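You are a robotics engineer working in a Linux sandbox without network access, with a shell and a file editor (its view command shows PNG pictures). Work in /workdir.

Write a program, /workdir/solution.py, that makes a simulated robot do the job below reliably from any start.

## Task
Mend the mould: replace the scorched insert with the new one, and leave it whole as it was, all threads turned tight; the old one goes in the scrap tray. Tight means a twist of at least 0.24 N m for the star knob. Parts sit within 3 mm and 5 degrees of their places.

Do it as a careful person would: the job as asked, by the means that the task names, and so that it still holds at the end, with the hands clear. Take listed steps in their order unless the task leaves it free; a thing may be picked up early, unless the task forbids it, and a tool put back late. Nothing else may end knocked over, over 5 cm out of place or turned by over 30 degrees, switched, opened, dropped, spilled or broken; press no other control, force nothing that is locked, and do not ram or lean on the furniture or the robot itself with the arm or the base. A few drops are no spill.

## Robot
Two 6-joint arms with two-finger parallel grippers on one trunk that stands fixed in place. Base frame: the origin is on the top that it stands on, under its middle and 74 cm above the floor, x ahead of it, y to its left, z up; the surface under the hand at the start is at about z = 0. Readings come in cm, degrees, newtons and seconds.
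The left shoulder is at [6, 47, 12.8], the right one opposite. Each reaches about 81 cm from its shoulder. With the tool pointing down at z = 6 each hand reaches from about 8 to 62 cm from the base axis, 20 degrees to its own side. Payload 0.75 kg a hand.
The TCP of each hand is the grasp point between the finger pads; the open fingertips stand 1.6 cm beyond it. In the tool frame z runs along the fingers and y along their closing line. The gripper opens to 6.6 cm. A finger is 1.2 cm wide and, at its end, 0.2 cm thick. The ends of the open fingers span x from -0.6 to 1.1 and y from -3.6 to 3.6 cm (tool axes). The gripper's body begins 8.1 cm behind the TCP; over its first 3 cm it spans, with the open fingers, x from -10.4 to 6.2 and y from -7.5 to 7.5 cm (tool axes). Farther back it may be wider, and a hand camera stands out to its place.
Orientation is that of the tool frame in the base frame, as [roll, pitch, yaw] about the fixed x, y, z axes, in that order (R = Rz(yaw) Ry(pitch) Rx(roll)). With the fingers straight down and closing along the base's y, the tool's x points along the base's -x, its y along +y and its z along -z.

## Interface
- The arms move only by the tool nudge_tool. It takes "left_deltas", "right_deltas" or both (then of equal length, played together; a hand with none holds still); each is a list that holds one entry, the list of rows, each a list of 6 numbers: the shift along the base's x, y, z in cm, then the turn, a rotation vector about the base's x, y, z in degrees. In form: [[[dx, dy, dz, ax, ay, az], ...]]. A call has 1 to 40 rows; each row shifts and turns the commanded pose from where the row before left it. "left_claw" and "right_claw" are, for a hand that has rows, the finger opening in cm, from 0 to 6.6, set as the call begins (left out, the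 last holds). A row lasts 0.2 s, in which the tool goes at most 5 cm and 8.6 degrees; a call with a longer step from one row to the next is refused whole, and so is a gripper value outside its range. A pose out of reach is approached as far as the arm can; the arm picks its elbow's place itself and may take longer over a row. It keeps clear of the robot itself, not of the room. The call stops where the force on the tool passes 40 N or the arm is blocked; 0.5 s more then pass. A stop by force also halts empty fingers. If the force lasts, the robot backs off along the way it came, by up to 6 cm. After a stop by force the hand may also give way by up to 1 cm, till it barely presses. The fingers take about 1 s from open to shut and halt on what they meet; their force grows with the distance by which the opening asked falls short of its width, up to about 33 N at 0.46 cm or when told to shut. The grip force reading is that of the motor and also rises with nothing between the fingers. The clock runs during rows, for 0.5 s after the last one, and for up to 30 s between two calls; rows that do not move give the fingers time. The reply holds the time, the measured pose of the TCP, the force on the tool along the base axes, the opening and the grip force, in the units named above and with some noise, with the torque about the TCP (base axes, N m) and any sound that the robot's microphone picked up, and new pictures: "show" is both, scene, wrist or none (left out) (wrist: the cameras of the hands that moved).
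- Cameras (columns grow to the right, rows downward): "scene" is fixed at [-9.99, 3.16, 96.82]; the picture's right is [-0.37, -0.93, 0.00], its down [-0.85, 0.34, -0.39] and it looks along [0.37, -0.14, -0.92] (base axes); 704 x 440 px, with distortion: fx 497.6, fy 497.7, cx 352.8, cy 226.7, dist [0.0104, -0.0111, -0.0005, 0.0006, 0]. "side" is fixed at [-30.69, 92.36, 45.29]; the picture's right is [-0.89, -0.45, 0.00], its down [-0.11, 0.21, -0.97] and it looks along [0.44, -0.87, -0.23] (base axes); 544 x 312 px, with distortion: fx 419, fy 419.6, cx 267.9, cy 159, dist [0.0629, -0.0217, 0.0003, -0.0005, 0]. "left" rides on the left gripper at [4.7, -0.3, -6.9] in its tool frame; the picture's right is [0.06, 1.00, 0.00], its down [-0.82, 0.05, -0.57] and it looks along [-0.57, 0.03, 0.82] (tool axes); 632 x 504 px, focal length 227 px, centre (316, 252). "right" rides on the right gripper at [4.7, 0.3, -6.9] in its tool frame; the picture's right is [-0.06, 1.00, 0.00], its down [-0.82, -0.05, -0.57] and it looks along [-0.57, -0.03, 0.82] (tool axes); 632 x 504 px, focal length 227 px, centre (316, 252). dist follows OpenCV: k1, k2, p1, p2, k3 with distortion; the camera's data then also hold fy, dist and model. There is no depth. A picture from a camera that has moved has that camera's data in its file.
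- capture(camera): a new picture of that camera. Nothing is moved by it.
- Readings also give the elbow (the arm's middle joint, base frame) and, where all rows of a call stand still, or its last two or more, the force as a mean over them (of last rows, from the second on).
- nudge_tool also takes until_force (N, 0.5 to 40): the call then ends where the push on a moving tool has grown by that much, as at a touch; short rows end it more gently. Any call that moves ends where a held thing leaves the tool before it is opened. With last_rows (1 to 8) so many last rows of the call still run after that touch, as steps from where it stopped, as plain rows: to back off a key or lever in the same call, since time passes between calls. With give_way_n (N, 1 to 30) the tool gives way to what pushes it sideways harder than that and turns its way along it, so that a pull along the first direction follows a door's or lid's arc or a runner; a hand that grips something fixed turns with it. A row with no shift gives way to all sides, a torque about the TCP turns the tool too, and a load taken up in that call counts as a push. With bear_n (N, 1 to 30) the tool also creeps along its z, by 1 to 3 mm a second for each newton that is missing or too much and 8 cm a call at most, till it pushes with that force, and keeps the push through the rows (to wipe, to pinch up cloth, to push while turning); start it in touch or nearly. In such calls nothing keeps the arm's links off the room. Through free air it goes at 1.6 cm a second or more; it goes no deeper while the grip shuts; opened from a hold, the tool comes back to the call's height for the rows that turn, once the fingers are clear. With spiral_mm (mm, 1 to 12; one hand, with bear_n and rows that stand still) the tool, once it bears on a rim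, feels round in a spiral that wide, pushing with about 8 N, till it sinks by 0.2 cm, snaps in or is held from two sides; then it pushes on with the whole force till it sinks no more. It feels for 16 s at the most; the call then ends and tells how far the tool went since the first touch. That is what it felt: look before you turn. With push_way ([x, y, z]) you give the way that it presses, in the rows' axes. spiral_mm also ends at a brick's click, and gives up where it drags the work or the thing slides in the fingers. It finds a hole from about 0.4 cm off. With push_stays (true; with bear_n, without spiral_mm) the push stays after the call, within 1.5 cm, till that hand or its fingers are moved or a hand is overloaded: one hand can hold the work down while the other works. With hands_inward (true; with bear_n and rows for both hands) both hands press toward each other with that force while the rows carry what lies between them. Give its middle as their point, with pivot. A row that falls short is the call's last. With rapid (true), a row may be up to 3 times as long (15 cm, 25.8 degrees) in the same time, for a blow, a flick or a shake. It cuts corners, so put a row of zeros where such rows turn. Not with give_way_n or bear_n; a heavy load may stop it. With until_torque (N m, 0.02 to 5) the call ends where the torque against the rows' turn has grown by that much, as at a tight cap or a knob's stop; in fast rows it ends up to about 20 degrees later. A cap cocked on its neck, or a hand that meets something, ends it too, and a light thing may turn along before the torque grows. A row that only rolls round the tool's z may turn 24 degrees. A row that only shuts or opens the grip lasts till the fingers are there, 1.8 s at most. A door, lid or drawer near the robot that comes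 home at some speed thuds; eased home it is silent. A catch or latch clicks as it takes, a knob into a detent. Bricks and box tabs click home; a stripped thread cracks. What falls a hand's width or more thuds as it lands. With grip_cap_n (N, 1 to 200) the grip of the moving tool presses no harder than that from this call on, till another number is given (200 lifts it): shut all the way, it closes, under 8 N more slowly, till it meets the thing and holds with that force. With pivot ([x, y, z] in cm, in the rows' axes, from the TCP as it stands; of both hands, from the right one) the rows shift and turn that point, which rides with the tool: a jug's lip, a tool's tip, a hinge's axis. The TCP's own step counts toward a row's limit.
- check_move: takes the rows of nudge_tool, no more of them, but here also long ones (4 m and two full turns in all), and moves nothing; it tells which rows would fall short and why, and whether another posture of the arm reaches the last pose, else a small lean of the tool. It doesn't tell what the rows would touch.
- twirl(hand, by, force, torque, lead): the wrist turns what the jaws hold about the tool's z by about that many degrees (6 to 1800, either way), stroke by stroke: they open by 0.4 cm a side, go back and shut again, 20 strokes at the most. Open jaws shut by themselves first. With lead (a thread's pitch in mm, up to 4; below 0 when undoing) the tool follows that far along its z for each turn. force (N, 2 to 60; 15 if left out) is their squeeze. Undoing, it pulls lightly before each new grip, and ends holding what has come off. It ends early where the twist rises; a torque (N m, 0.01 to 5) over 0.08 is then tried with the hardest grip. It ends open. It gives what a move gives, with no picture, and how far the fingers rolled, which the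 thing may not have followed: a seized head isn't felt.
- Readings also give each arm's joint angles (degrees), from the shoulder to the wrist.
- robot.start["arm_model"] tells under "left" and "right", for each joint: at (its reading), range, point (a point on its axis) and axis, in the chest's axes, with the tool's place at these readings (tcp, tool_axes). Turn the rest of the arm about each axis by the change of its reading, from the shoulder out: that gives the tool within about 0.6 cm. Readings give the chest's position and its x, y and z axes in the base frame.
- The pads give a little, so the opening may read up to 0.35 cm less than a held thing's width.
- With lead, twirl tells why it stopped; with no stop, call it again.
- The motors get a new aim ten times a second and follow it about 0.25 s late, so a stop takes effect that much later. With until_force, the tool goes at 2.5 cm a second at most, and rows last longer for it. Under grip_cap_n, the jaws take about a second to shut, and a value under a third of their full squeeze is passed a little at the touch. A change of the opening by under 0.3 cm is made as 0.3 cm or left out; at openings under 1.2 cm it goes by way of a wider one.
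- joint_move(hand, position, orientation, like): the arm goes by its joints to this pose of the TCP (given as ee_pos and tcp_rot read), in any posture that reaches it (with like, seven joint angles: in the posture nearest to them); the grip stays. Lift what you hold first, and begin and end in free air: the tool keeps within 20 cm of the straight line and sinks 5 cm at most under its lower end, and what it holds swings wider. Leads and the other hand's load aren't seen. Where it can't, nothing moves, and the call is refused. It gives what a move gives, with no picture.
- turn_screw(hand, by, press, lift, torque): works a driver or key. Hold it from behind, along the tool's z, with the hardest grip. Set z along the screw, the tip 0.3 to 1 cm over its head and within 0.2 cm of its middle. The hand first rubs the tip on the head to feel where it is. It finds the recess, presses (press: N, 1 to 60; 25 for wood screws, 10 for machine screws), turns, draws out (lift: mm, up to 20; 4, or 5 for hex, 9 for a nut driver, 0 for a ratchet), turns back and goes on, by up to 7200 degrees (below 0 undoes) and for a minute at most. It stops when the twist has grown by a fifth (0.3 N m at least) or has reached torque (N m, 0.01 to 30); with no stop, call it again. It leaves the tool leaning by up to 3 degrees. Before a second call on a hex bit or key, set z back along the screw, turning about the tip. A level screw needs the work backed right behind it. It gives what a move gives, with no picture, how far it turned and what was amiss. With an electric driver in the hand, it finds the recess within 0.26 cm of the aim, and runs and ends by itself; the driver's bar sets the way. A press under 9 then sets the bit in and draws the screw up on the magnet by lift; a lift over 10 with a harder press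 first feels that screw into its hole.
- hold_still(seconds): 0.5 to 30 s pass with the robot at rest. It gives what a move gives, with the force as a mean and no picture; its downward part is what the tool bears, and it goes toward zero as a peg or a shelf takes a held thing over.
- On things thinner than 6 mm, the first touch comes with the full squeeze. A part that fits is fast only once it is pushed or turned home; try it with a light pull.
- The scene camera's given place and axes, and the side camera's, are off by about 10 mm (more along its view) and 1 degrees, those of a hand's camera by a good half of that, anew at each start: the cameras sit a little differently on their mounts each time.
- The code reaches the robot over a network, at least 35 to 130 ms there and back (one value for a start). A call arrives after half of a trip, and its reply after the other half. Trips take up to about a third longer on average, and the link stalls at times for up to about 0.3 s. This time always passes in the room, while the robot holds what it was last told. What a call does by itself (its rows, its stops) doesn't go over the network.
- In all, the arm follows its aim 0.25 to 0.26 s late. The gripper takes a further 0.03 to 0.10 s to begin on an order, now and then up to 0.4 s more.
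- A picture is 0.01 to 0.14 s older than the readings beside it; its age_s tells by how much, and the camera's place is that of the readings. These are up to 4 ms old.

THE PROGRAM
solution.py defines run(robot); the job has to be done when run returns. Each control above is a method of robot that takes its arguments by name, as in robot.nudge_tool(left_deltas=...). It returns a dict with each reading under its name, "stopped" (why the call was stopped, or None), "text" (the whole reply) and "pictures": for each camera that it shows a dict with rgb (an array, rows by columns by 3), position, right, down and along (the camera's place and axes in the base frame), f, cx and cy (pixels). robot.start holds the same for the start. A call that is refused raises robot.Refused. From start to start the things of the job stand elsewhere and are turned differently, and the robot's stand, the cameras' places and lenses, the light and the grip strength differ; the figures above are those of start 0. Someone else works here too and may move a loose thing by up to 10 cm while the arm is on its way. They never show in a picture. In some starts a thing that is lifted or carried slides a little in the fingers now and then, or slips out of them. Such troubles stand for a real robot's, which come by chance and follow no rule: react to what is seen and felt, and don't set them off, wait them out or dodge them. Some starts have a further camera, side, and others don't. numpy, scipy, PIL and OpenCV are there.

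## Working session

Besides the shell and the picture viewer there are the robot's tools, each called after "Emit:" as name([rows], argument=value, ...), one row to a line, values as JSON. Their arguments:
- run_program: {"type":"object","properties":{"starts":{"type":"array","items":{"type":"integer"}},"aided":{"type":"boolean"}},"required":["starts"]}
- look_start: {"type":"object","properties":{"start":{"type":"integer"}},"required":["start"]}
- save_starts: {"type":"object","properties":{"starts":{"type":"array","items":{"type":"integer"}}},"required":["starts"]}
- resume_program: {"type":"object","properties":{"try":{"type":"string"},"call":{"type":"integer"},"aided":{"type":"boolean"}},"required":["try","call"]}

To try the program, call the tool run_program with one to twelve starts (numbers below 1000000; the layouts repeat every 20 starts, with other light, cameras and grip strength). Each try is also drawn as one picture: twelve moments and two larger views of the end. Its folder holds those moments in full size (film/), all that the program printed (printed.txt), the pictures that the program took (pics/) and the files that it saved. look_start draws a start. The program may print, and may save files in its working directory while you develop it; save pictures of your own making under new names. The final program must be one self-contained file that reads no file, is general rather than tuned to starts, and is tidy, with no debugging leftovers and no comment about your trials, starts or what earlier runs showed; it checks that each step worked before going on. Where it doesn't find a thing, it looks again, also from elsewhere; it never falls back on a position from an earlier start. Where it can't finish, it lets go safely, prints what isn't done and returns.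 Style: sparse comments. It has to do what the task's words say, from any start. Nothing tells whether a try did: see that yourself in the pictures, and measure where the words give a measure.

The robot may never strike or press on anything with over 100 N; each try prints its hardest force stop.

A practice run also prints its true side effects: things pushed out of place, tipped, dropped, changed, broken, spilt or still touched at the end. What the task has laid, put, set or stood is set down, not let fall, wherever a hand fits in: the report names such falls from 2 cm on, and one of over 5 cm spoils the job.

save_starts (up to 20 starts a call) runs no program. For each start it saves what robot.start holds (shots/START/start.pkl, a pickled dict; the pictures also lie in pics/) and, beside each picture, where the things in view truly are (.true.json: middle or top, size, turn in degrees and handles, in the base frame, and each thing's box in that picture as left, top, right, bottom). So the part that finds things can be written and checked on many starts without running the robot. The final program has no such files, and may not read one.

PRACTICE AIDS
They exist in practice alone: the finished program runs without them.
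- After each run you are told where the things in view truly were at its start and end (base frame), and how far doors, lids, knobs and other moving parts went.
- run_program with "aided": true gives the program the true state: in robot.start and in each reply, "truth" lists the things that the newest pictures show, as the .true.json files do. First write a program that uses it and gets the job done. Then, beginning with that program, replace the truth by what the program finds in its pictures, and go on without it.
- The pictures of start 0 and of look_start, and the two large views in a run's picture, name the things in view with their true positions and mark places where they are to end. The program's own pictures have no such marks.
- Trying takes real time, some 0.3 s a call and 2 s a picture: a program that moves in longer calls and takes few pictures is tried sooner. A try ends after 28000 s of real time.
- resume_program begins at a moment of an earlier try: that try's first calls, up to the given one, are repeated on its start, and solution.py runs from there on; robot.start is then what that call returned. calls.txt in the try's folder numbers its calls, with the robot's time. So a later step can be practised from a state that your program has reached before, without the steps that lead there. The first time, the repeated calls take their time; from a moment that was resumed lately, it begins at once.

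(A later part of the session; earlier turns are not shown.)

```bash
cd /workdir; cat dev/core.py
```

```text
import cv2
import numpy as np
from scipy.spatial import ConvexHull
from scipy.spatial.transform import Rotation

inv = np.linalg.inv
norm = np.linalg.norm


def note(*words):
    HOOK[0](*words)


HOOK = [lambda *words: None]


# ---------------------------------------------------------------- poses (cm, degrees)

def rot(vector):
    return Rotation.from_rotvec(vector, degrees=True).as_matrix()


def turn_of(R):
    return Rotation.from_matrix(R).as_rotvec(degrees=True)


def frame(p=(0, 0, 0), R=None):
    T = np.eye(4)
    T[:3, 3] = p
    if R is not None:
        T[:3, :3] = R
    return T


def twist(x):
    return frame(x[:3], rot(x[3:]))


def untwist(T):
    return np.r_[T[:3, 3], turn_of(T[:3, :3])]


def upright(x, y, z=0.0, yaw=0.0):
    return frame([x, y, z], rot([0, 0, yaw]))


def hand_down(p, yaw, lean=0.0):
    """Fingers down; at yaw 0 they close along y and the camera looks ahead."""
    return frame(p, rot([0, 0, yaw]) @ rot([0, 180 + lean, 0]))


def apply(T, points):
    return np.asarray(points, float) @ T[:3, :3].T + T[:3, 3]


def shifted(T, by):
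    return frame(T[:3, 3] + by, T[:3, :3])


def gap(A, B):
    """Shift and turn, in base axes, that take pose A to pose B."""
    return np.r_[B[:3, 3] - A[:3, 3], turn_of(B[:3, :3] @ A[:3, :3].T)]


def moved(T, x):
    return frame(T[:3, 3] + x[:3], rot(x[3:]) @ T[:3, :3])


def yaw_of(T):
    return np.degrees(np.arctan2(-T[0, 1], T[1, 1]))


def tilt_of(T):
    return np.degrees(np.arccos(np.clip(T[2, 2], -1, 1)))


def wrap(angle, period=360.0):
    return (angle + period / 2) % period - period / 2


# ---------------------------------------------------------------- shapes

class Prism:
    """An outline drawn up from z0 to z1."""

    def __init__(self, outline, z0, z1, smooth=False, step=0.3):
        self.outline, self.z0, self.z1, self.smooth, self.step = np.array(outline, float), z0, z1, smooth, step
        self.corners = np.vstack([np.c_[self.outline, np.full(len(outline), z)] for z in (z0, z1)])
        self.planes, self.solid = planes_of(self.corners), z1 > z0 + 0.02

    def edges(self, eye):
        """Points and directions of the edges that face the eye."""
        a = self.outline
        along = np.roll(a, -1, 0) - a
        length = norm(along, axis=1)
        along = along / length[:, None]
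        offset = ((eye[:2] - a) * np.c_[along[:, 1], -along[:, 0]]).sum(1)
        front = offset > 0
        span = np.arctan2(eye[2] - self.z0, offset) - np.arctan2(eye[2] - self.z1, offset)
        wide = front & (span > 0.014)
        count = np.maximum(1, (length / self.step).astype(int))
        side = np.repeat(np.arange(len(a)), count)
        share = (np.arange(len(side)) - np.repeat(np.cumsum(count) - count, count) + 0.5) / count[side]
        xy = a[side] + along[side] * (length[side] * share)[:, None]
        flat = np.c_[along[side], np.zeros(len(side))]
        top = front[side] | (eye[2] > self.z1)
        foot = wide[side] | (eye[2] < self.z0)
        points = [np.c_[xy, np.full(len(xy), self.z1)][top], np.c_[xy, np.full(len(xy), self.z0)][foot]]
        ways = [flat[top], flat[foot]]
        posts = (front != np.roll(front, 1)) if self.smooth else (wide | np.roll(wide, 1))
        n = max(1, int((self.z1 - self.z0) / self.step))
        for corner in a[posts]:
            points.append(np.c_[np.tile(corner, (n, 1)), self.z0 + (np.arange(n) + 0.5) / n * (self.z1 - self.z0)])
            ways.append(np.tile([0, 0, 1.0], (n, 1)))
        return np.vstack(points), np.vstack(ways)


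def planes_of(corners):
    return np.unique(np.round(ConvexHull(corners).equations, 6), axis=0)


def box(x, y, z0, z1, at=(0, 0), step=0.3):
    return Prism(np.array([[-1, -1], [1, -1], [1, 1], [-1, 1]]) * [x / 2, y / 2] + at, z0, z1, step=step)


def disc(radius, z0, z1, at=(0, 0), n=24, lobe=0.0):
    a = np.arange(n) * 2 * np.pi / n
    r = radius + lobe * np.cos(6 * a)
    return Prism(np.c_[r * np.cos(a), r * np.sin(a)] + at, z0, z1, smooth=True)


def ring(radius, z, at=(0, 0), n=16):
    return disc(radius, z - 0.01, z, at, n)


def placed(shape, T):
    return [Prism(p.outline @ T[:2, :2].T + T[:2, 3], p.z0 + T[2, 3], p.z1 + T[2, 3], p.smooth) for p in shape]


def bodies(shape, T):
    return [(T, prism) for prism in shape]


def distance_to(blocks, points):
    """How far the nearest of the points lies outside all these bodies."""
    return min([np.inf] + [(apply(inv(T), points) @ prism.planes[:, :3].T + prism.planes[:, 3]).max(1).min() for T, prism in blocks])


def hidden(points, eye, planes, grow):
    """Which points have the convex body, grown by a margin, between them and the eye."""
    start = planes[:, :3] @ eye + planes[:, 3] - grow
    slope = (points - eye) @ planes[:, :3].T
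    with np.errstate(divide='ignore', invalid='ignore'):
        t = -start / slope
    return np.where(slope < 0, t, 0).max(1).clip(0) < np.where(slope > 0, t, 1).min(1).clip(None, 1)


# Silhouette edges of one finger, from its inner face outward: ends, samples, bright side.
FINGER_EDGES = [
    ([0.643, 0.009, 1.568], [-0.117, -0.003, 1.545], 4, 1),
    ([0.855, 0.225, 1.390], [1.620, 1.880, -2.399], 14, -1),
    ([-0.255, 0.035, 1.274], [-2.513, 0.649, -4.921], 20, 1),
    ([0.508, 0.428, -1.894], [0.950, 0.616, -4.114], 8, 1),
    ([0.952, 0.615, -4.273], [1.596, 0.698, -4.968], 8, 1),
    ([-0.291, 1.238, -1.586], [-0.935, 2.001, -3.193], 8, -1),
    ([0.593, 0.762, -5.567], [1.699, 0.781, -5.562], 8, -1),
]
FINGER_BODY = np.array([[0.8, 0, 1.6], [-0.25, 0, 1.6], [0.8, 0.2, 1.6], [-0.25, 0.2, 1.6], [1.65, 1.95, -2.4],
                        [-1.5, 2, -3], [-2.6, 0.55, -5], [1.2, 0.45, -5], [1.9, 4.2, -4.4], [-2, 4.2, -4.4],
                        [1.9, 4.2, -7], [-2.6, 0.6, -7]])

# Sections of a finger: z, least and greatest x, thickness.
FINGER_SECTIONS = [(1.6, -0.3, 0.8, 0.2), (1.2, -0.4, 0.9, 0.35), (0.8, -0.55, 1.0, 0.55), (0.3, -0.7, 1.1, 0.8),
                   (-0.3, -0.9, 1.25, 1.1), (-1, -1.1, 1.4, 1.4), (-1.7, -1.3, 1.55, 1.75), (-2.4, -1.5, 1.7, 2.1),
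                   (-3.4, -2, 1.8, 3.1), (-4.4, -2.6, 1.9, 4.2)]
FINGER_POINTS = np.array([[x, side * out, z] for z, x0, x1, thickness in FINGER_SECTIONS
                          for side in (1, -1) for x in (x0, (x0 + x1) / 2, x1) for out in (0.01, thickness)])
HAND_BODY = np.array([[x, y, z] for z in (-8.1, -11) for x in np.linspace(-10.4, 6.2, 7) for y in np.linspace(-7.5, 7.5, 5)]
                     + [[x, y, z] for z in (-15, -20) for x in (-5, 5) for y in (-5, 5)] + [[0, 0, -5], [5.5, 0, -6]])


def finger_points(opening):
    return FINGER_POINTS + np.sign(FINGER_POINTS) * [0, opening / 2, 0]


STUDS, POCKETS = (7.4, -7.4), (4.2, 1.4, -1.4, -4.2)
POCKET_FLOOR, POCKET_RIM, PLATE_SEAT, KNOB_SEAT, STUD_TOP = 1.4, 2.6, 3.8, 5.25, 6.1
PITCH, THREAD, TRAY_FLOOR = 0.125, 2160, 0.4
BOLSTER = [box(9, 19, 0, POCKET_RIM)]
RIMS = [box(3.1, 2.3, POCKET_RIM - 0.01, POCKET_RIM, (0, y)) for y in POCKETS]
STUD = [disc(0.5, POCKET_RIM, 4.9, n=12), disc(0.4, 4.9, STUD_TOP - 0.05, n=12)]
INSERT = [box(2.2, 3.0, 0, 2.4, step=0.15), ring(0.5, 2.4, (0, 0.8)), ring(0.5, 2.4, (0, -0.8))]
PLATE = [box(5.6, 18.4, 0, 1.45), disc(1.35, 1.45, 3.53), ring(1.21, 3.7, n=24), ring(0.475, 3.7, n=12),
         ring(0.56, 1.45, (0, STUDS[0])), ring(0.56, 1.45, (0, STUDS[1]))]
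KNOB = [disc(1.585, 1.05, 2.05, n=60, lobe=0.1), disc(0.98, 0, 1.05), disc(0.51, 2.24, 2.25, n=6)]
ROUND_KNOB = [disc(1.6, 1.05, 2.05), disc(0.98, 0, 1.05)]
TRAY_RIM = [box(11.8, 8.8, 2.79, 2.8)]
TRAY = ([box(11.8, 8.8, 0, TRAY_FLOOR)] + [box(11.8, 0.7, 0, 2.8, (0, y)) for y in (-4.05, 4.05)]
        + [box(0.7, 8.8, 0, 2.8, (x, 0)) for x in (-5.55, 5.55)])


# ---------------------------------------------------------------- pictures

SLIDE = 60


class View:
    """A picture with its camera pose and the bodies that may hide things in it."""

    def __init__(self, picture):
        self.rgb, self.f, self.maps = picture['rgb'], picture['f'], None
        self.centre = np.array([picture['cx'], picture['cy']]) - 0.5
        self.size = np.array(self.rgb.shape[1::-1])
        axes = np.array([picture['right'], picture['down'], picture['along']]).T
        self.pose = frame(picture['position'], Rotation.from_matrix(axes).as_matrix())
        tone = np.log(cv2.GaussianBlur(self.rgb.astype(np.float32), (0, 0), 1.2) + 8)
        self.tone = np.dstack([tone.mean(2), tone[..., 0] - tone[..., 2], tone[..., 1] - tone[..., 2]])
        colour = cv2.GaussianBlur(self.rgb.astype(np.float32), (0, 0), 0.7)
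        r, g, b = colour.transpose(2, 0, 1)
        light = colour.mean(2) + 25
        self.features = np.dstack([np.log(light), (b - r) / light, (g - (r + b) / 2) / light])

    def place(self, tool, mount):
        body = FINGER_BODY + [0, self.opening / 2, 0]
        self.tool, self.pose = tool, tool @ mount
        self.fingers = [(tool, planes_of(body * [1, s, 1])) for s in (1, -1)]

    def pixels(self, local):
        return local[..., :2] / np.maximum(local[..., 2:], 0.1) * self.f + self.centre

    def project(self, points):
        return self.pixels(apply(inv(self.pose), points))

    def rays(self, uv):
        uv = np.asarray(uv, float)
        return np.concatenate([(uv - self.centre) / self.f, np.ones(uv.shape[:-1] + (1,))], -1) @ self.pose[:3, :3].T

    def on_level(self, uv, z):
        ray, eye = self.rays(uv), self.pose[:3, 3]
        return eye + ray * ((z - eye[2]) / np.minimum(ray[..., 2:], -1e-3))

    def sees(self, points, blocks=(), margin=5):
        """Which base-frame points lie in the picture with nothing known before them."""
        local = apply(inv(self.pose), points)
        uv = self.pixels(local)
        ok = (local[:, 2] > 2) & (uv > margin).all(1) & (uv < self.size - 1 - margin).all(1)
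        for T, planes in self.fingers + [(T, prism.planes) for T, prism in blocks if prism.solid]:
            back = inv(T)
            ok[ok] = ~hidden(apply(back, points[ok]), apply(back, self.pose[:3, 3]), planes, 0.12)
        return ok

    def tones(self, points, blocks=()):
        """Brightness, redness and greenness at these points; nan where they are not seen."""
        flat = points.reshape(-1, 3)
        seen = self.sees(flat, blocks)
        u, v = np.round(self.project(flat[seen])).astype(int).T
        tones = np.full(flat.shape, np.nan)
        tones[seen] = self.tone[v, u]
        return tones.reshape(points.shape)

    def across(self, uv, normal, reach):
        """Change of the features along each normal, in half-pixel steps."""
        d = np.arange(-reach - 1, reach + 1.01, 0.5)
        tangent = np.c_[-normal[:, 1], normal[:, 0]]
        total = 0
        for k in (-1.5, 0, 1.5):
            at = ((uv + k * tangent)[:, None] + d[None, :, None] * normal[:, None]).astype(np.float32)
            total = total + cv2.remap(self.features, at[..., 0], at[..., 1], cv2.INTER_LINEAR,
                                      borderMode=cv2.BORDER_REPLICATE)
        return d[2:-2], (total[:, 3:-1] - total[:, 1:-3]) / 3


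def seen_edges(view, shape, T, blocks):
    eye = apply(inv(T), view.pose[:3, 3])
    edges = [prism.edges(eye) for prism in shape]
    points, ways = (np.vstack(part) for part in zip(*edges))
    owner = np.repeat(np.arange(len(shape)), [len(e[0]) for e in edges])
    ok = view.sees(apply(T, points), blocks)
    for k, prism in enumerate(shape):
        if prism.solid:
            test = ok & (owner != k)
            ok[test] = ~hidden(points[test], eye, prism.planes, -0.01)
    return points[ok], ways[ok]


def edge_normals(project, points, ways):
    uv = project(points)
    tangent = project(points + 0.01 * ways) - uv
    tangent /= norm(tangent, axis=1)[:, None] + 1e-12
    return uv, np.c_[tangent[:, 1], -tangent[:, 0]]


def nearest_peak(d, change, sigma):
    strength = (change / (change + 0.06)) ** 2
    peak = np.zeros_like(strength)
    peak[:, 1:-1] = (change[:, 1:-1] >= change[:, 2:]) & (change[:, 1:-1] > change[:, :-2])
    score = peak * strength * np.exp(-0.5 * (d / sigma) ** 2)
    k, i = np.clip(score.argmax(1), 1, len(d) - 2), np.arange(len(change))
    a, b, c = change[i, k - 1], change[i, k], change[i, k + 1]
    return d[k] + 0.25 * np.clip((c - a) / np.maximum(2 * b - a - c, 1e-6), -1, 1), strength[i, k] * (score[i, k] > 0)


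def robust_step(J, offset, weight, sigma, prior, x):
    step = np.zeros(len(x))
    for _ in range(6):
        w = weight / (1 + ((offset - J @ step) / (0.5 * sigma)) ** 2) / sigma ** 2
        H = J.T @ (J * w[:, None]) + prior
        step = np.linalg.solve(H, J.T @ (w * offset) - prior @ x)
    return step, float((weight * (abs(offset - J @ step) < 1)).mean())


class Fit:
    def __init__(self, pose, match=0.0, count=0, cost=0.0):
        self.pose, self.match, self.count = pose, match, count
        self.cost, self.support = cost, (match - 0.15) * count
        self.score = 0.2 * match * min(count, 200) - 3 * np.log1p(cost / 6)


def fit_shape(view, shape, guess, spread, blocks=(), start=None, about=None, sigmas=(5, 3.5, 2.5, 1.5, 1, 1)):
    """Lay the shape's edges on those of the picture. Spread holds in the axes and at the origin of `about`."""
    about = guess if about is None else about
    rest = inv(about) @ guess
    x = np.zeros(6) if start is None else untwist(inv(about) @ start @ inv(rest))
    prior = np.diag(np.array(spread, float) ** -2)
    for sigma in sigmas:
        T, *nearby = (about @ twist(x + 1e-3 * e) @ rest for e in np.eye(7, 6, -1))
        points, ways = seen_edges(view, shape, T, blocks)
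        if len(points) < 12:
            return Fit(guess)
        uv, normal = edge_normals(lambda P: view.project(apply(T, P)), points, ways)
        d, change = view.across(uv, normal, int(2.5 * sigma + 1))
        J = np.array([((view.project(apply(N, points)) - uv) * normal).sum(1) for N in nearby]).T * 1e3
        step, match = robust_step(J, *nearest_peak(d, norm(change, axis=2), sigma), sigma, prior, x)
        x = x + step
    return Fit(about @ twist(x) @ rest, match, len(J), float(x @ prior @ x))


def fit_jointly(views, shape, pose, middle, blocks):
    """The pose on which several pictures agree; each camera's own place may be a little off."""
    about = pose @ middle
    own = [(slide_shape(view, shape, [pose], 7, blocks) or [pose])[0] @ middle for view in views]
    for turn, sigmas in ((8, (5, 3.5)), (5, (3.5, 2.5)), (3, (2.5, 1.5)), (2, (2.5, 1.5, 1, 1))):
        starts = [frame(T[:3, 3], about[:3, :3]) @ inv(middle) for T in own]
        fits = [fit_shape(view, shape, about @ inv(middle), [0.3] * 3 + [turn] * 3, blocks, start, about, sigmas)
                for view, start in zip(views, starts)]
        own, counts = [fit.pose @ middle for fit in fits], np.array([fit.count for fit in fits]) + 1e-6
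        about = moved(about, np.average([gap(about, T) for T in own], 0, counts))
    return Fit(about @ inv(middle), np.average([fit.match for fit in fits], 0, counts), int(counts.sum()))


def edge_maps(view):
    """Blurred edge strength for twelve directions of the edge's normal."""
< truncated lines 353-427 >
....8:1.9:0.2, -1.6:1.7:0.2, -1.8:1.9:0.3].reshape(3, -1).T
    uv = view.pixels((outline(view) - nominal[:3, 3] - grid[:, None]) @ nominal[:3, :3])
    normal = normals(view, np.zeros(6))[1]
    out, into = (np.clip(uv + k * normal, 0, view.size - 1).astype(int) for k in (4, -4))
    contrast = np.clip(light[out[..., 1], out[..., 0]] - light[into[..., 1], into[..., 0]], -0.3, 0.3).mean(1)
    x = np.r_[grid[contrast.argmax()], 0, 0, 0]
    for sigma in (6, 4, 3, 2, 1.5, 1, 1):
        J, offset, weight = [], [], []
        for view in views:
            uv, normal = normals(view, x)
            d, change = view.across(uv, normal, int(2.5 * sigma + 1))
            at, strength = nearest_peak(d, 0.5 * np.maximum(change[..., 0], 0), sigma)
            J.append(np.array([((normals(view, x + 1e-3 * e)[0] - uv) * normal).sum(1) for e in np.eye(6)]).T * 1e3)
            offset.append(at)
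            weight.append(strength * ((uv > 4) & (uv < view.size - 5)).all(1))
        step, match = robust_step(np.vstack(J), np.concatenate(offset), np.concatenate(weight), sigma,
                                  np.diag(spread ** -2), x)
        x = x + step
    return moved(nominal, x), match


# ---------------------------------------------------------------- arms

class Chain:
    """Kinematics of one arm."""
    JOINTS = [0, 1, 3, 4, 5, 6]

    def __init__(self, model, chest):
        self.zero = np.array(model['at'])[self.JOINTS]
        self.limits = np.array(model['range'])[self.JOINTS]
        self.points = apply(chest, np.array(model['point'])[self.JOINTS])
        axes = np.array(model['axis'])[self.JOINTS] @ chest[:3, :3].T
        self.axes = axes / norm(axes, axis=1)[:, None]
        self.tool = chest @ frame(model['tcp'], Rotation.from_matrix(np.array(model['tool_axes']).T).as_matrix())

    def forward(self, q):
        T, axes, points = np.eye(4), [], []
        for axis, point, R in zip(self.axes, self.points, rot(self.axes * (q - self.zero)[:, None])):
            axes.append(T[:3, :3] @ axis)
            points.append(apply(T, point))
            T = T @ frame(point - R @ point, R)
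        T = T @ self.tool
        return T, np.c_[np.radians(np.cross(axes, T[:3, 3] - np.array(points))), axes].T

    def solve(self, goal, q):
        """Joint angles for the pose, near q; None if it is out of reach."""
        for _ in range(60):
            T, J = self.forward(q)
            miss = gap(T, goal)
            if abs(miss).max() < 2e-3:
                return q
            step = J.T @ np.linalg.solve(J @ J.T + 1e-5 * np.eye(6), miss)
            q = q + step * min(1, 15 / abs(step).max())
        return None


class Trouble(Exception):
    pass


class Arm:
    """One arm. `read` is what its motors tell, `pose` where the hand truly is."""
    LEAST = np.array([[-0.8, -1.5, -1.5, -0.6, -0.8, -0.8], [0.6, 2.5, 1.0, 0.5, 0.6, 0.6]])
    WIDTH = np.array([[0.1, 1.0, 0.3, 0.05, 0.15, 0.1], [0.6, 4.5, 1.6, 0.4, 0.9, 0.7]])

    def __init__(self, robot, name):
        start = robot.start
        self.robot, self.name, self.side = robot, name, 1 if name == 'left' else -1
        self.chain = Chain(start['arm_model'][name], frame(start['chest position'], np.array(start['chest axes']).T))
        self.error = np.zeros(6)
        self.take(start)
        self.command, self.aimed, self.meant, self.home = self.read, self.q, self.q, self.q
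        self.least, self.width = np.array([[-0.1, 0.15, -0.25, -0.05, -0.1, -0.15], [0.3, 2.6, 1.0, 0.15, 0.5, 0.3]])
        self.drag, self.synced, self.parked = {1: 3.3, -1: 2.0}, False, False
        self.held, self.hold, self.gripped, self.weight, self.bare, self.located = None, None, 0.0, 0.0, None, False
        s, self.rest = self.side, hand_down([18, 33 * self.side, 20], -30 * self.side)
        axes = np.array([[0.06 * s, 0.998, 0], [-0.8165, 0.049 * s, -0.5753], [-0.5742, 0.0345 * s, 0.818]]).T
        self.mount = frame([4.7, -0.3 * s, -6.87], Rotation.from_matrix(axes).as_matrix())

    def take(self, reply):
        value = lambda key: reply[self.name + '_' + key]
        self.reply = reply
        self.read = frame(value('ee_pos'), Rotation.from_euler('xyz', value('tcp_rot'), degrees=True).as_matrix())
        angles = np.array(value('joint angles'))[Chain.JOINTS]
        exact = self.chain.solve(self.read, angles)
        self.q = angles if exact is None else exact
        self.opening = value('gripper_width')
        self.force = np.array(reply.get(self.name + '_mean force', value('contact_force')))
        self.twist = np.array(value('moment')) @ self.read[:3, 2]
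        # The upward push as the shoulder feels it at the wrist, free of the elbow's friction.
        lever = self.chain.forward(self.q)[1][:, 1]
        lever = lever[:3] - np.cross(np.radians(lever[3:]), 20 * self.read[:3, 2])
        self.push = lever @ self.force / lever[2]
        return reply

    @property
    def pose(self):
        return moved(self.read, self.error)

    def reading_for(self, pose):
        return frame(pose[:3, 3] - self.error[:3], rot(-self.error[3:]) @ pose[:3, :3])

    def look(self):
        reply = self.robot.nudge_tool(show='wrist', **{self.name + '_deltas': [[[0.0] * 6]]})
        view = View(self.take(reply)['pictures'][self.name])
        view.opening, view.arm, view.read = self.opening, self, self.read
        view.place(self.pose, self.mount)
        return view

    def send(self, rows, claw=None, **options):
        if claw is not None:
            options[self.name + '_claw'] = float(claw)
        for k in range(0, len(rows), 40):
            self.take(self.robot.nudge_tool(**{self.name + '_deltas': [rows[k:k + 40]]}, **options))
            if self.reply['stopped']:
                note('stopped', self.reply['stopped'])
                self.unsync()
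            if self.held and self.opening < self.gripped - 0.6:
                raise self.let_go().missing('slipped out of the fingers')
            if self.reply['stopped']:
                return False
        return True

    def unsync(self):
        self.command, self.aimed, self.meant, self.synced = self.read, self.q, self.q, False

    def let_go(self):
        thing = self.held
        thing.pose, self.held, self.weight = self.pose @ self.hold, None, 0.0
        return thing

    def play(self, poses, still=1, **options):
        """Command the readings in turn."""
        rows = []
        for pose in poses:
            step = gap(self.command, pose)
            n = int(max(norm(step[:3]) / 4.8, norm(step[3:]) / 8.3)) + 1
            rows += [list(map(float, step / n))] * n
            self.command = pose
        return self.send(rows + [[0.0] * 6] * still, **options)

    def sync(self):
        """Make the commanded pose known again, in free air."""
        if not self.synced:
            aimed = self.q - np.mean(self.lags(self.read), 0)
            T = self.chain.forward(aimed)[0]
            angles = Rotation.from_matrix(T[:3, :3]).as_euler('xyz', degrees=True)
            try:
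                self.take(self.robot.joint_move(hand=self.name, position=T[:3, 3].tolist(), orientation=angles.tolist(),
                                                like=np.insert(aimed, 2, 0).tolist()))
                self.command, self.aimed, self.meant, self.synced = T, aimed, self.q, True
            except self.robot.Refused as e:
                note('sync refused', e)

    def reach(self, read, q):
        """Joint angles within their ranges for this reading, or None."""
        roll = turn_of(self.chain.forward(q)[0][:3, :3].T @ read[:3, :3])[2]
        q = self.chain.solve(read, q - [0, 0, 0, 0, 0, roll * self.side])
        if q is None:
            return None
        q = np.r_[q[:5], wrap(q[5])]
        within = ((q > self.chain.limits[:, 0] + 3) & (q < self.chain.limits[:, 1] - 3)).all()
        return q if within and q[4] > 15 and abs(q[3]) < 110 else None

    def reaches(self, pose, back=7):
        """Whether the hand gets there, and that far back from it, without stretching."""
        found = (self.reach(self.reading_for(pose @ frame([0, 0, -z])), self.home) for z in {0, back})
        return all(q is not None and 28 < q[2] < 150 and q[4] > 25 for q in found)

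    def distance(self, pose):
        return norm(pose[:2, 3] - self.chain.points[1, :2])

    def facing(self, pose):
        """The yaw at which the last joint stands in the middle of its range there."""
        return np.angle(complex(*(pose[:2, 3] - self.chain.points[1, :2])), deg=True)

    def path(self, goals, q, speed):
        """Joint angles along straight lines through true poses."""
        here, path = self.chain.forward(q)[0], []
        for goal in map(self.reading_for, goals):
            end = self.reach(goal, q)
            if end is None:
                raise Trouble('a place is out of reach')
            roll = np.array([0, 0, (q[5] - end[5]) * self.side])
            way = gap(here, goal @ frame(R=rot(-roll)))
            n = int(max(norm(way[:3]) / speed, (norm(way[3:]) + norm(roll)) / 7.5)) + 1
            for k in range(1, n + 1):
                q = self.chain.solve(moved(here, way * k / n) @ frame(R=rot(roll * k / n)), q)
                if q is None:
                    raise Trouble('a place is out of reach')
                path.append(q)
            here = goal
        return path

    def lags(self, pose):
        """How far each joint trails its command after turning up, and after turning down."""
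        width, weight = self.width.copy(), self.weight
        width[1] *= (self.distance(pose) + 1.2 * weight) / 50
        low = self.least + [0, 0.2 * weight, 0, 0, 0, 0]
        return low, low + width

    def go(self, *goals, speed=2.0, blind=False, **options):
        """Move through true poses, taking up each joint's play on the way.
        A blind move goes on from the last goal, wherever the hand has got to."""
        q = before = self.meant if blind else self.q
        lag, poses = q - self.aimed, []
        for after in self.path(goals, q, speed):
            last, q = after - q, after
            edge = np.where(last > 0, *self.lags(self.chain.forward(q)[0]))
            lag = lag + np.clip(abs(last) / 0.1, 0, 1) * (edge - lag)
            poses.append(self.chain.forward(q - lag)[0])
        self.aimed, self.meant = q - lag, q
        done = self.play(poses, **options)
        if done and not blind and self.resistance(-1) < 6:
            self.learn(self.q - before, last)
        return done

    def learn(self, travel, last):
        """After a free move each joint rests at one end of its play, against its friction."""
        lag, (low, high) = self.q - self.aimed, self.lags(self.read)
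        way = np.where((abs(travel).max() > 6) & (abs(last) > 0.15), np.sign(last), np.sign(travel) * (abs(travel) > 0.2))
        note('learn', self.name, self.q, travel, last, lag, low, high, self.weight, self.push)
        rate = np.array([0.4, 0.7, 0.5, 0.4, 0.4, 0.4])
        up = rate * (lag - low) * ((way > 0) | (lag < low))
        down = rate * (lag - high) * ((way < 0) | (lag > high))
        self.least = np.clip(self.least + up, *self.LEAST)
        self.width = np.clip(self.width + (down - up * [1, 0, 1, 1, 1, 1]) * self.width / (high - low), *self.WIDTH)
        if abs(last[1]) > 0.3:
            way = -int(np.sign(last[1]))
            drag = -way * (self.push + self.weight) * self.distance(self.read) / 50
            self.drag[way] += 0.4 * (np.clip(drag, 0, 10) - self.drag[way])

    def shift(self, *steps):
        """Move by plain shifts, as far as the arm can."""
        self.play([shifted(self.command, way) for way in np.cumsum(steps, 0)])
        aimed = self.chain.solve(self.command, self.q)
        self.aimed, self.meant, self.synced = self.q if aimed is None else aimed, self.q, False

    def seek(self):
        """Feel round for a hole under the held part, and push it in."""
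        self.relax()
        self.send([[0.0] * 6] * 2, bear_n=8, spiral_mm=3)
        self.unsync()

    def relax(self):
        """Stop pressing on whatever the hand touches, without moving."""
        low, high = self.lags(self.read)
        self.aimed, self.meant = self.q - np.clip(self.q - self.aimed, 0.8 * low + 0.2 * high, 0.2 * low + 0.8 * high), self.q
        self.play([self.chain.forward(self.aimed)[0]])

    def resistance(self, way):
        """What holds the hand back on its way up (1) or down (-1), beyond weight and friction."""
        return -way * (self.push + self.weight) - self.drag[way] * 50 / self.distance(self.read)

    def feel(self, height, firm=4.5, step=0.2):
        """Creep straight up or down to this height; False if something holds the hand back first."""
        self.meant = self.q
        goal, way = self.pose, 1 if height > self.pose[2, 3] else -1
        for _ in range(int(abs(height - goal[2, 3]) / step) + 10):
            goal = shifted(goal, [0, 0, way * step])
            self.go(goal, blind=True, still=2)
            note('  feel', self.name, way, gap(goal, self.pose), 'z', self.pose[2, 3], 'res', self.resistance(way), 'F', self.force)
            if self.resistance(way) > firm:
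                break
            if way * (height - self.pose[2, 3]) < 0.05:
                return True
        return False

    def settle(self, goal, across=0.06, height=0.12, angle=0.8, tries=12):
        """Correct until the hand rests within the limits; the joints stick and slip."""
        learnt = self.least, self.width, dict(self.drag)
        for k in range(tries + 1):
            miss = gap(self.pose, goal)
            ease = 1 + max(0, k - 5) / 6
            if norm(miss[:2]) < across * ease and abs(miss[2]) < height * ease and norm(miss[3:]) < angle * ease:
                note('settled', self.name, k, miss)
                return True
            if k == tries or not self.go(goal) or self.resistance(-1) > 6:
                break
        note('unsettled', self.name, k, miss, self.resistance(-1))
        self.least, self.width, self.drag = learnt
        self.relax()
        return False

    def roll(self, by, step=23.5, **options):
        """Turn the last joint alone; positive is anticlockwise from above."""
        n, axis = int(abs(by) / step) + 1, -self.command[:3, 2]
        self.command = frame(self.command[:3, 3], rot(axis * by) @ self.command[:3, :3])
        change = np.r_[0, 0, 0, 0, 0, by * self.side]
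        self.aimed, self.meant = self.aimed + change, self.meant + change
        return self.send([[0.0, 0.0, 0.0] + (axis * by / n).tolist()] * n + [[0.0] * 6], **options)

    def claw(self, opening):
        self.play([], claw=opening)
        return self.opening

    def outline(self):
        """Points on the outside of the hand and of what it holds, in the tool frame."""
        points = np.vstack([finger_points(self.opening), HAND_BODY])
        return np.vstack([points, apply(self.hold, self.held.points)]) if self.held else points
```

```bash
cd /workdir; sed -n 350,430p dev/core.py
```

```text
def edge_maps(view):
    """Blurred edge strength for twelve directions of the edge's normal."""
    if view.maps is None:
        f = cv2.GaussianBlur(view.features, (0, 0), 1.2)
        gx, gy = cv2.Sobel(f, -1, 1, 0) / 8, cv2.Sobel(f, -1, 0, 1) / 8
        xx, xy, yy = (gx * gx).sum(2), (gx * gy).sum(2), (gy * gy).sum(2)
        size = [np.sqrt(np.maximum(xx * c * c + 2 * xy * c * s + yy * s * s, 0))
                for c, s in ((np.float32(np.cos(a)), np.float32(np.sin(a))) for a in np.arange(12) * np.pi / 12)]
        pure = [np.maximum(size[k] - size[k - 6], 0) for k in range(12)]
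        view.maps = [np.pad(cv2.GaussianBlur(g / (g + 0.03), (0, 0), 1.5), SLIDE) for g in pure]
    return view.maps


def edge_scores(view, shape, T, reach, blocks):
    """Edge strength along the shape's outline for each shift of up to `reach` pixels, and the outline's length."""
    points, ways = seen_edges(view, shape, T, blocks)
    uv, normal = edge_normals(lambda P: view.project(apply(T, P)), points, ways)
    bins = np.round(np.arctan2(normal[:, 1], normal[:, 0]) / np.pi * 12).astype(int) % 12
    maps, size = edge_maps(view), 2 * reach + 1
    scores = np.zeros((size, size), np.float32)
    for (u, v), k in zip(np.round(uv).astype(int) + SLIDE - reach, bins):
        scores += maps[k][v:v + size, u:u + size]
    return scores, len(points)


def slide_shape(view, shape, poses, reach, blocks=()):
    """Slide each pose across the picture to its best place; best first."""
    reach, found = min(int(reach), SLIDE), []
    for T in poses:
        scores, count = edge_scores(view, shape, T, reach, blocks)
        if count >= 12:
            v, u = np.unravel_index(scores.argmax(), scores.shape)
            depth = apply(inv(view.pose) @ T, shape[0].corners.mean(0))[2]
            found.append((scores.max() / count, shifted(T, view.pose[:3, :2] @ [u - reach, v - reach] * depth / view.f)))
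    return [T for _, T in sorted(found, key=lambda pair: -pair[0])]


def place_shape(views, shape, poses, centre, offsets, blocks=(), slack=0):
    """Shift each pose by the offset that suits all the pictures, each within some pixels; best first."""
    shifts = [np.round(view.project(centre + offsets) - view.project(centre)).astype(int).clip(-SLIDE, SLIDE) for view in views]
    found = []
    for T in poses:
        total, length = 0, 30
        for view, shift in zip(views, shifts):
            reach = abs(shift).max()
            scores, count = edge_scores(view, shape, T, reach, blocks)
            scores = cv2.dilate(scores, np.ones((2 * slack + 1,) * 2))
            total, length = total + scores[shift[:, 1] + reach, shift[:, 0] + reach], length + count
        found.append((total.max() / length ** 0.5, shifted(T, offsets[total.argmax()])))
    return [T for _, T in sorted(found, key=lambda pair: -pair[0])]


def best_fit(view, shape, guess, spread, reach, poses=None, blocks=(), about=None, tries=3):
    starts = slide_shape(view, shape, poses or [guess], reach, blocks)[:tries]
    return max((fit_shape(view, shape, guess, spread, blocks, start, about) for start in [guess] + starts),
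               key=lambda fit: fit.score)


def fit_mount(views, nominal):
    """The hand camera's true place in the tool frame, from the open fingers' outlines."""
    spread = np.array([0.6, 0.5, 0.6, 0.3, 0.3, 0.3])
    share = np.concatenate([(np.arange(n) + 0.5) / n for _, _, n, _ in FINGER_EDGES])
    a, b, _, bright = (np.repeat(part, [e[2] for e in FINGER_EDGES], 0) for part in zip(*FINGER_EDGES))
    mirror = np.array([1, -1, 1])
    ways = np.vstack([(b - a) * mirror, b - a])

    def outline(view):
        points = a + share[:, None] * (b - a) + [0, view.opening / 2, 0]
        return np.vstack([points * mirror, points])

    def normals(view, x):
        uv, normal = edge_normals(lambda P: view.pixels(apply(inv(moved(nominal, x)), P)), outline(view), ways)
        return uv, normal * np.r_[bright, -bright][:, None]

    view = views[0]
    light = cv2.GaussianBlur(view.features[..., 0], (0, 0), 2.5)
    grid = np.mgrid[-1.8:1.9:0.2, -1.6:1.7:0.2, -1.8:1.9:0.3].reshape(3, -1).T
    uv = view.pixels((outline(view) - nominal[:3, 3] - grid[:, None]) @ nominal[:3, :3])
    normal = normals(view, np.zeros(6))[1]
    out, into = (np.clip(uv + k * normal, 0, view.size - 1).astype(int) for k in (4, -4))
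```

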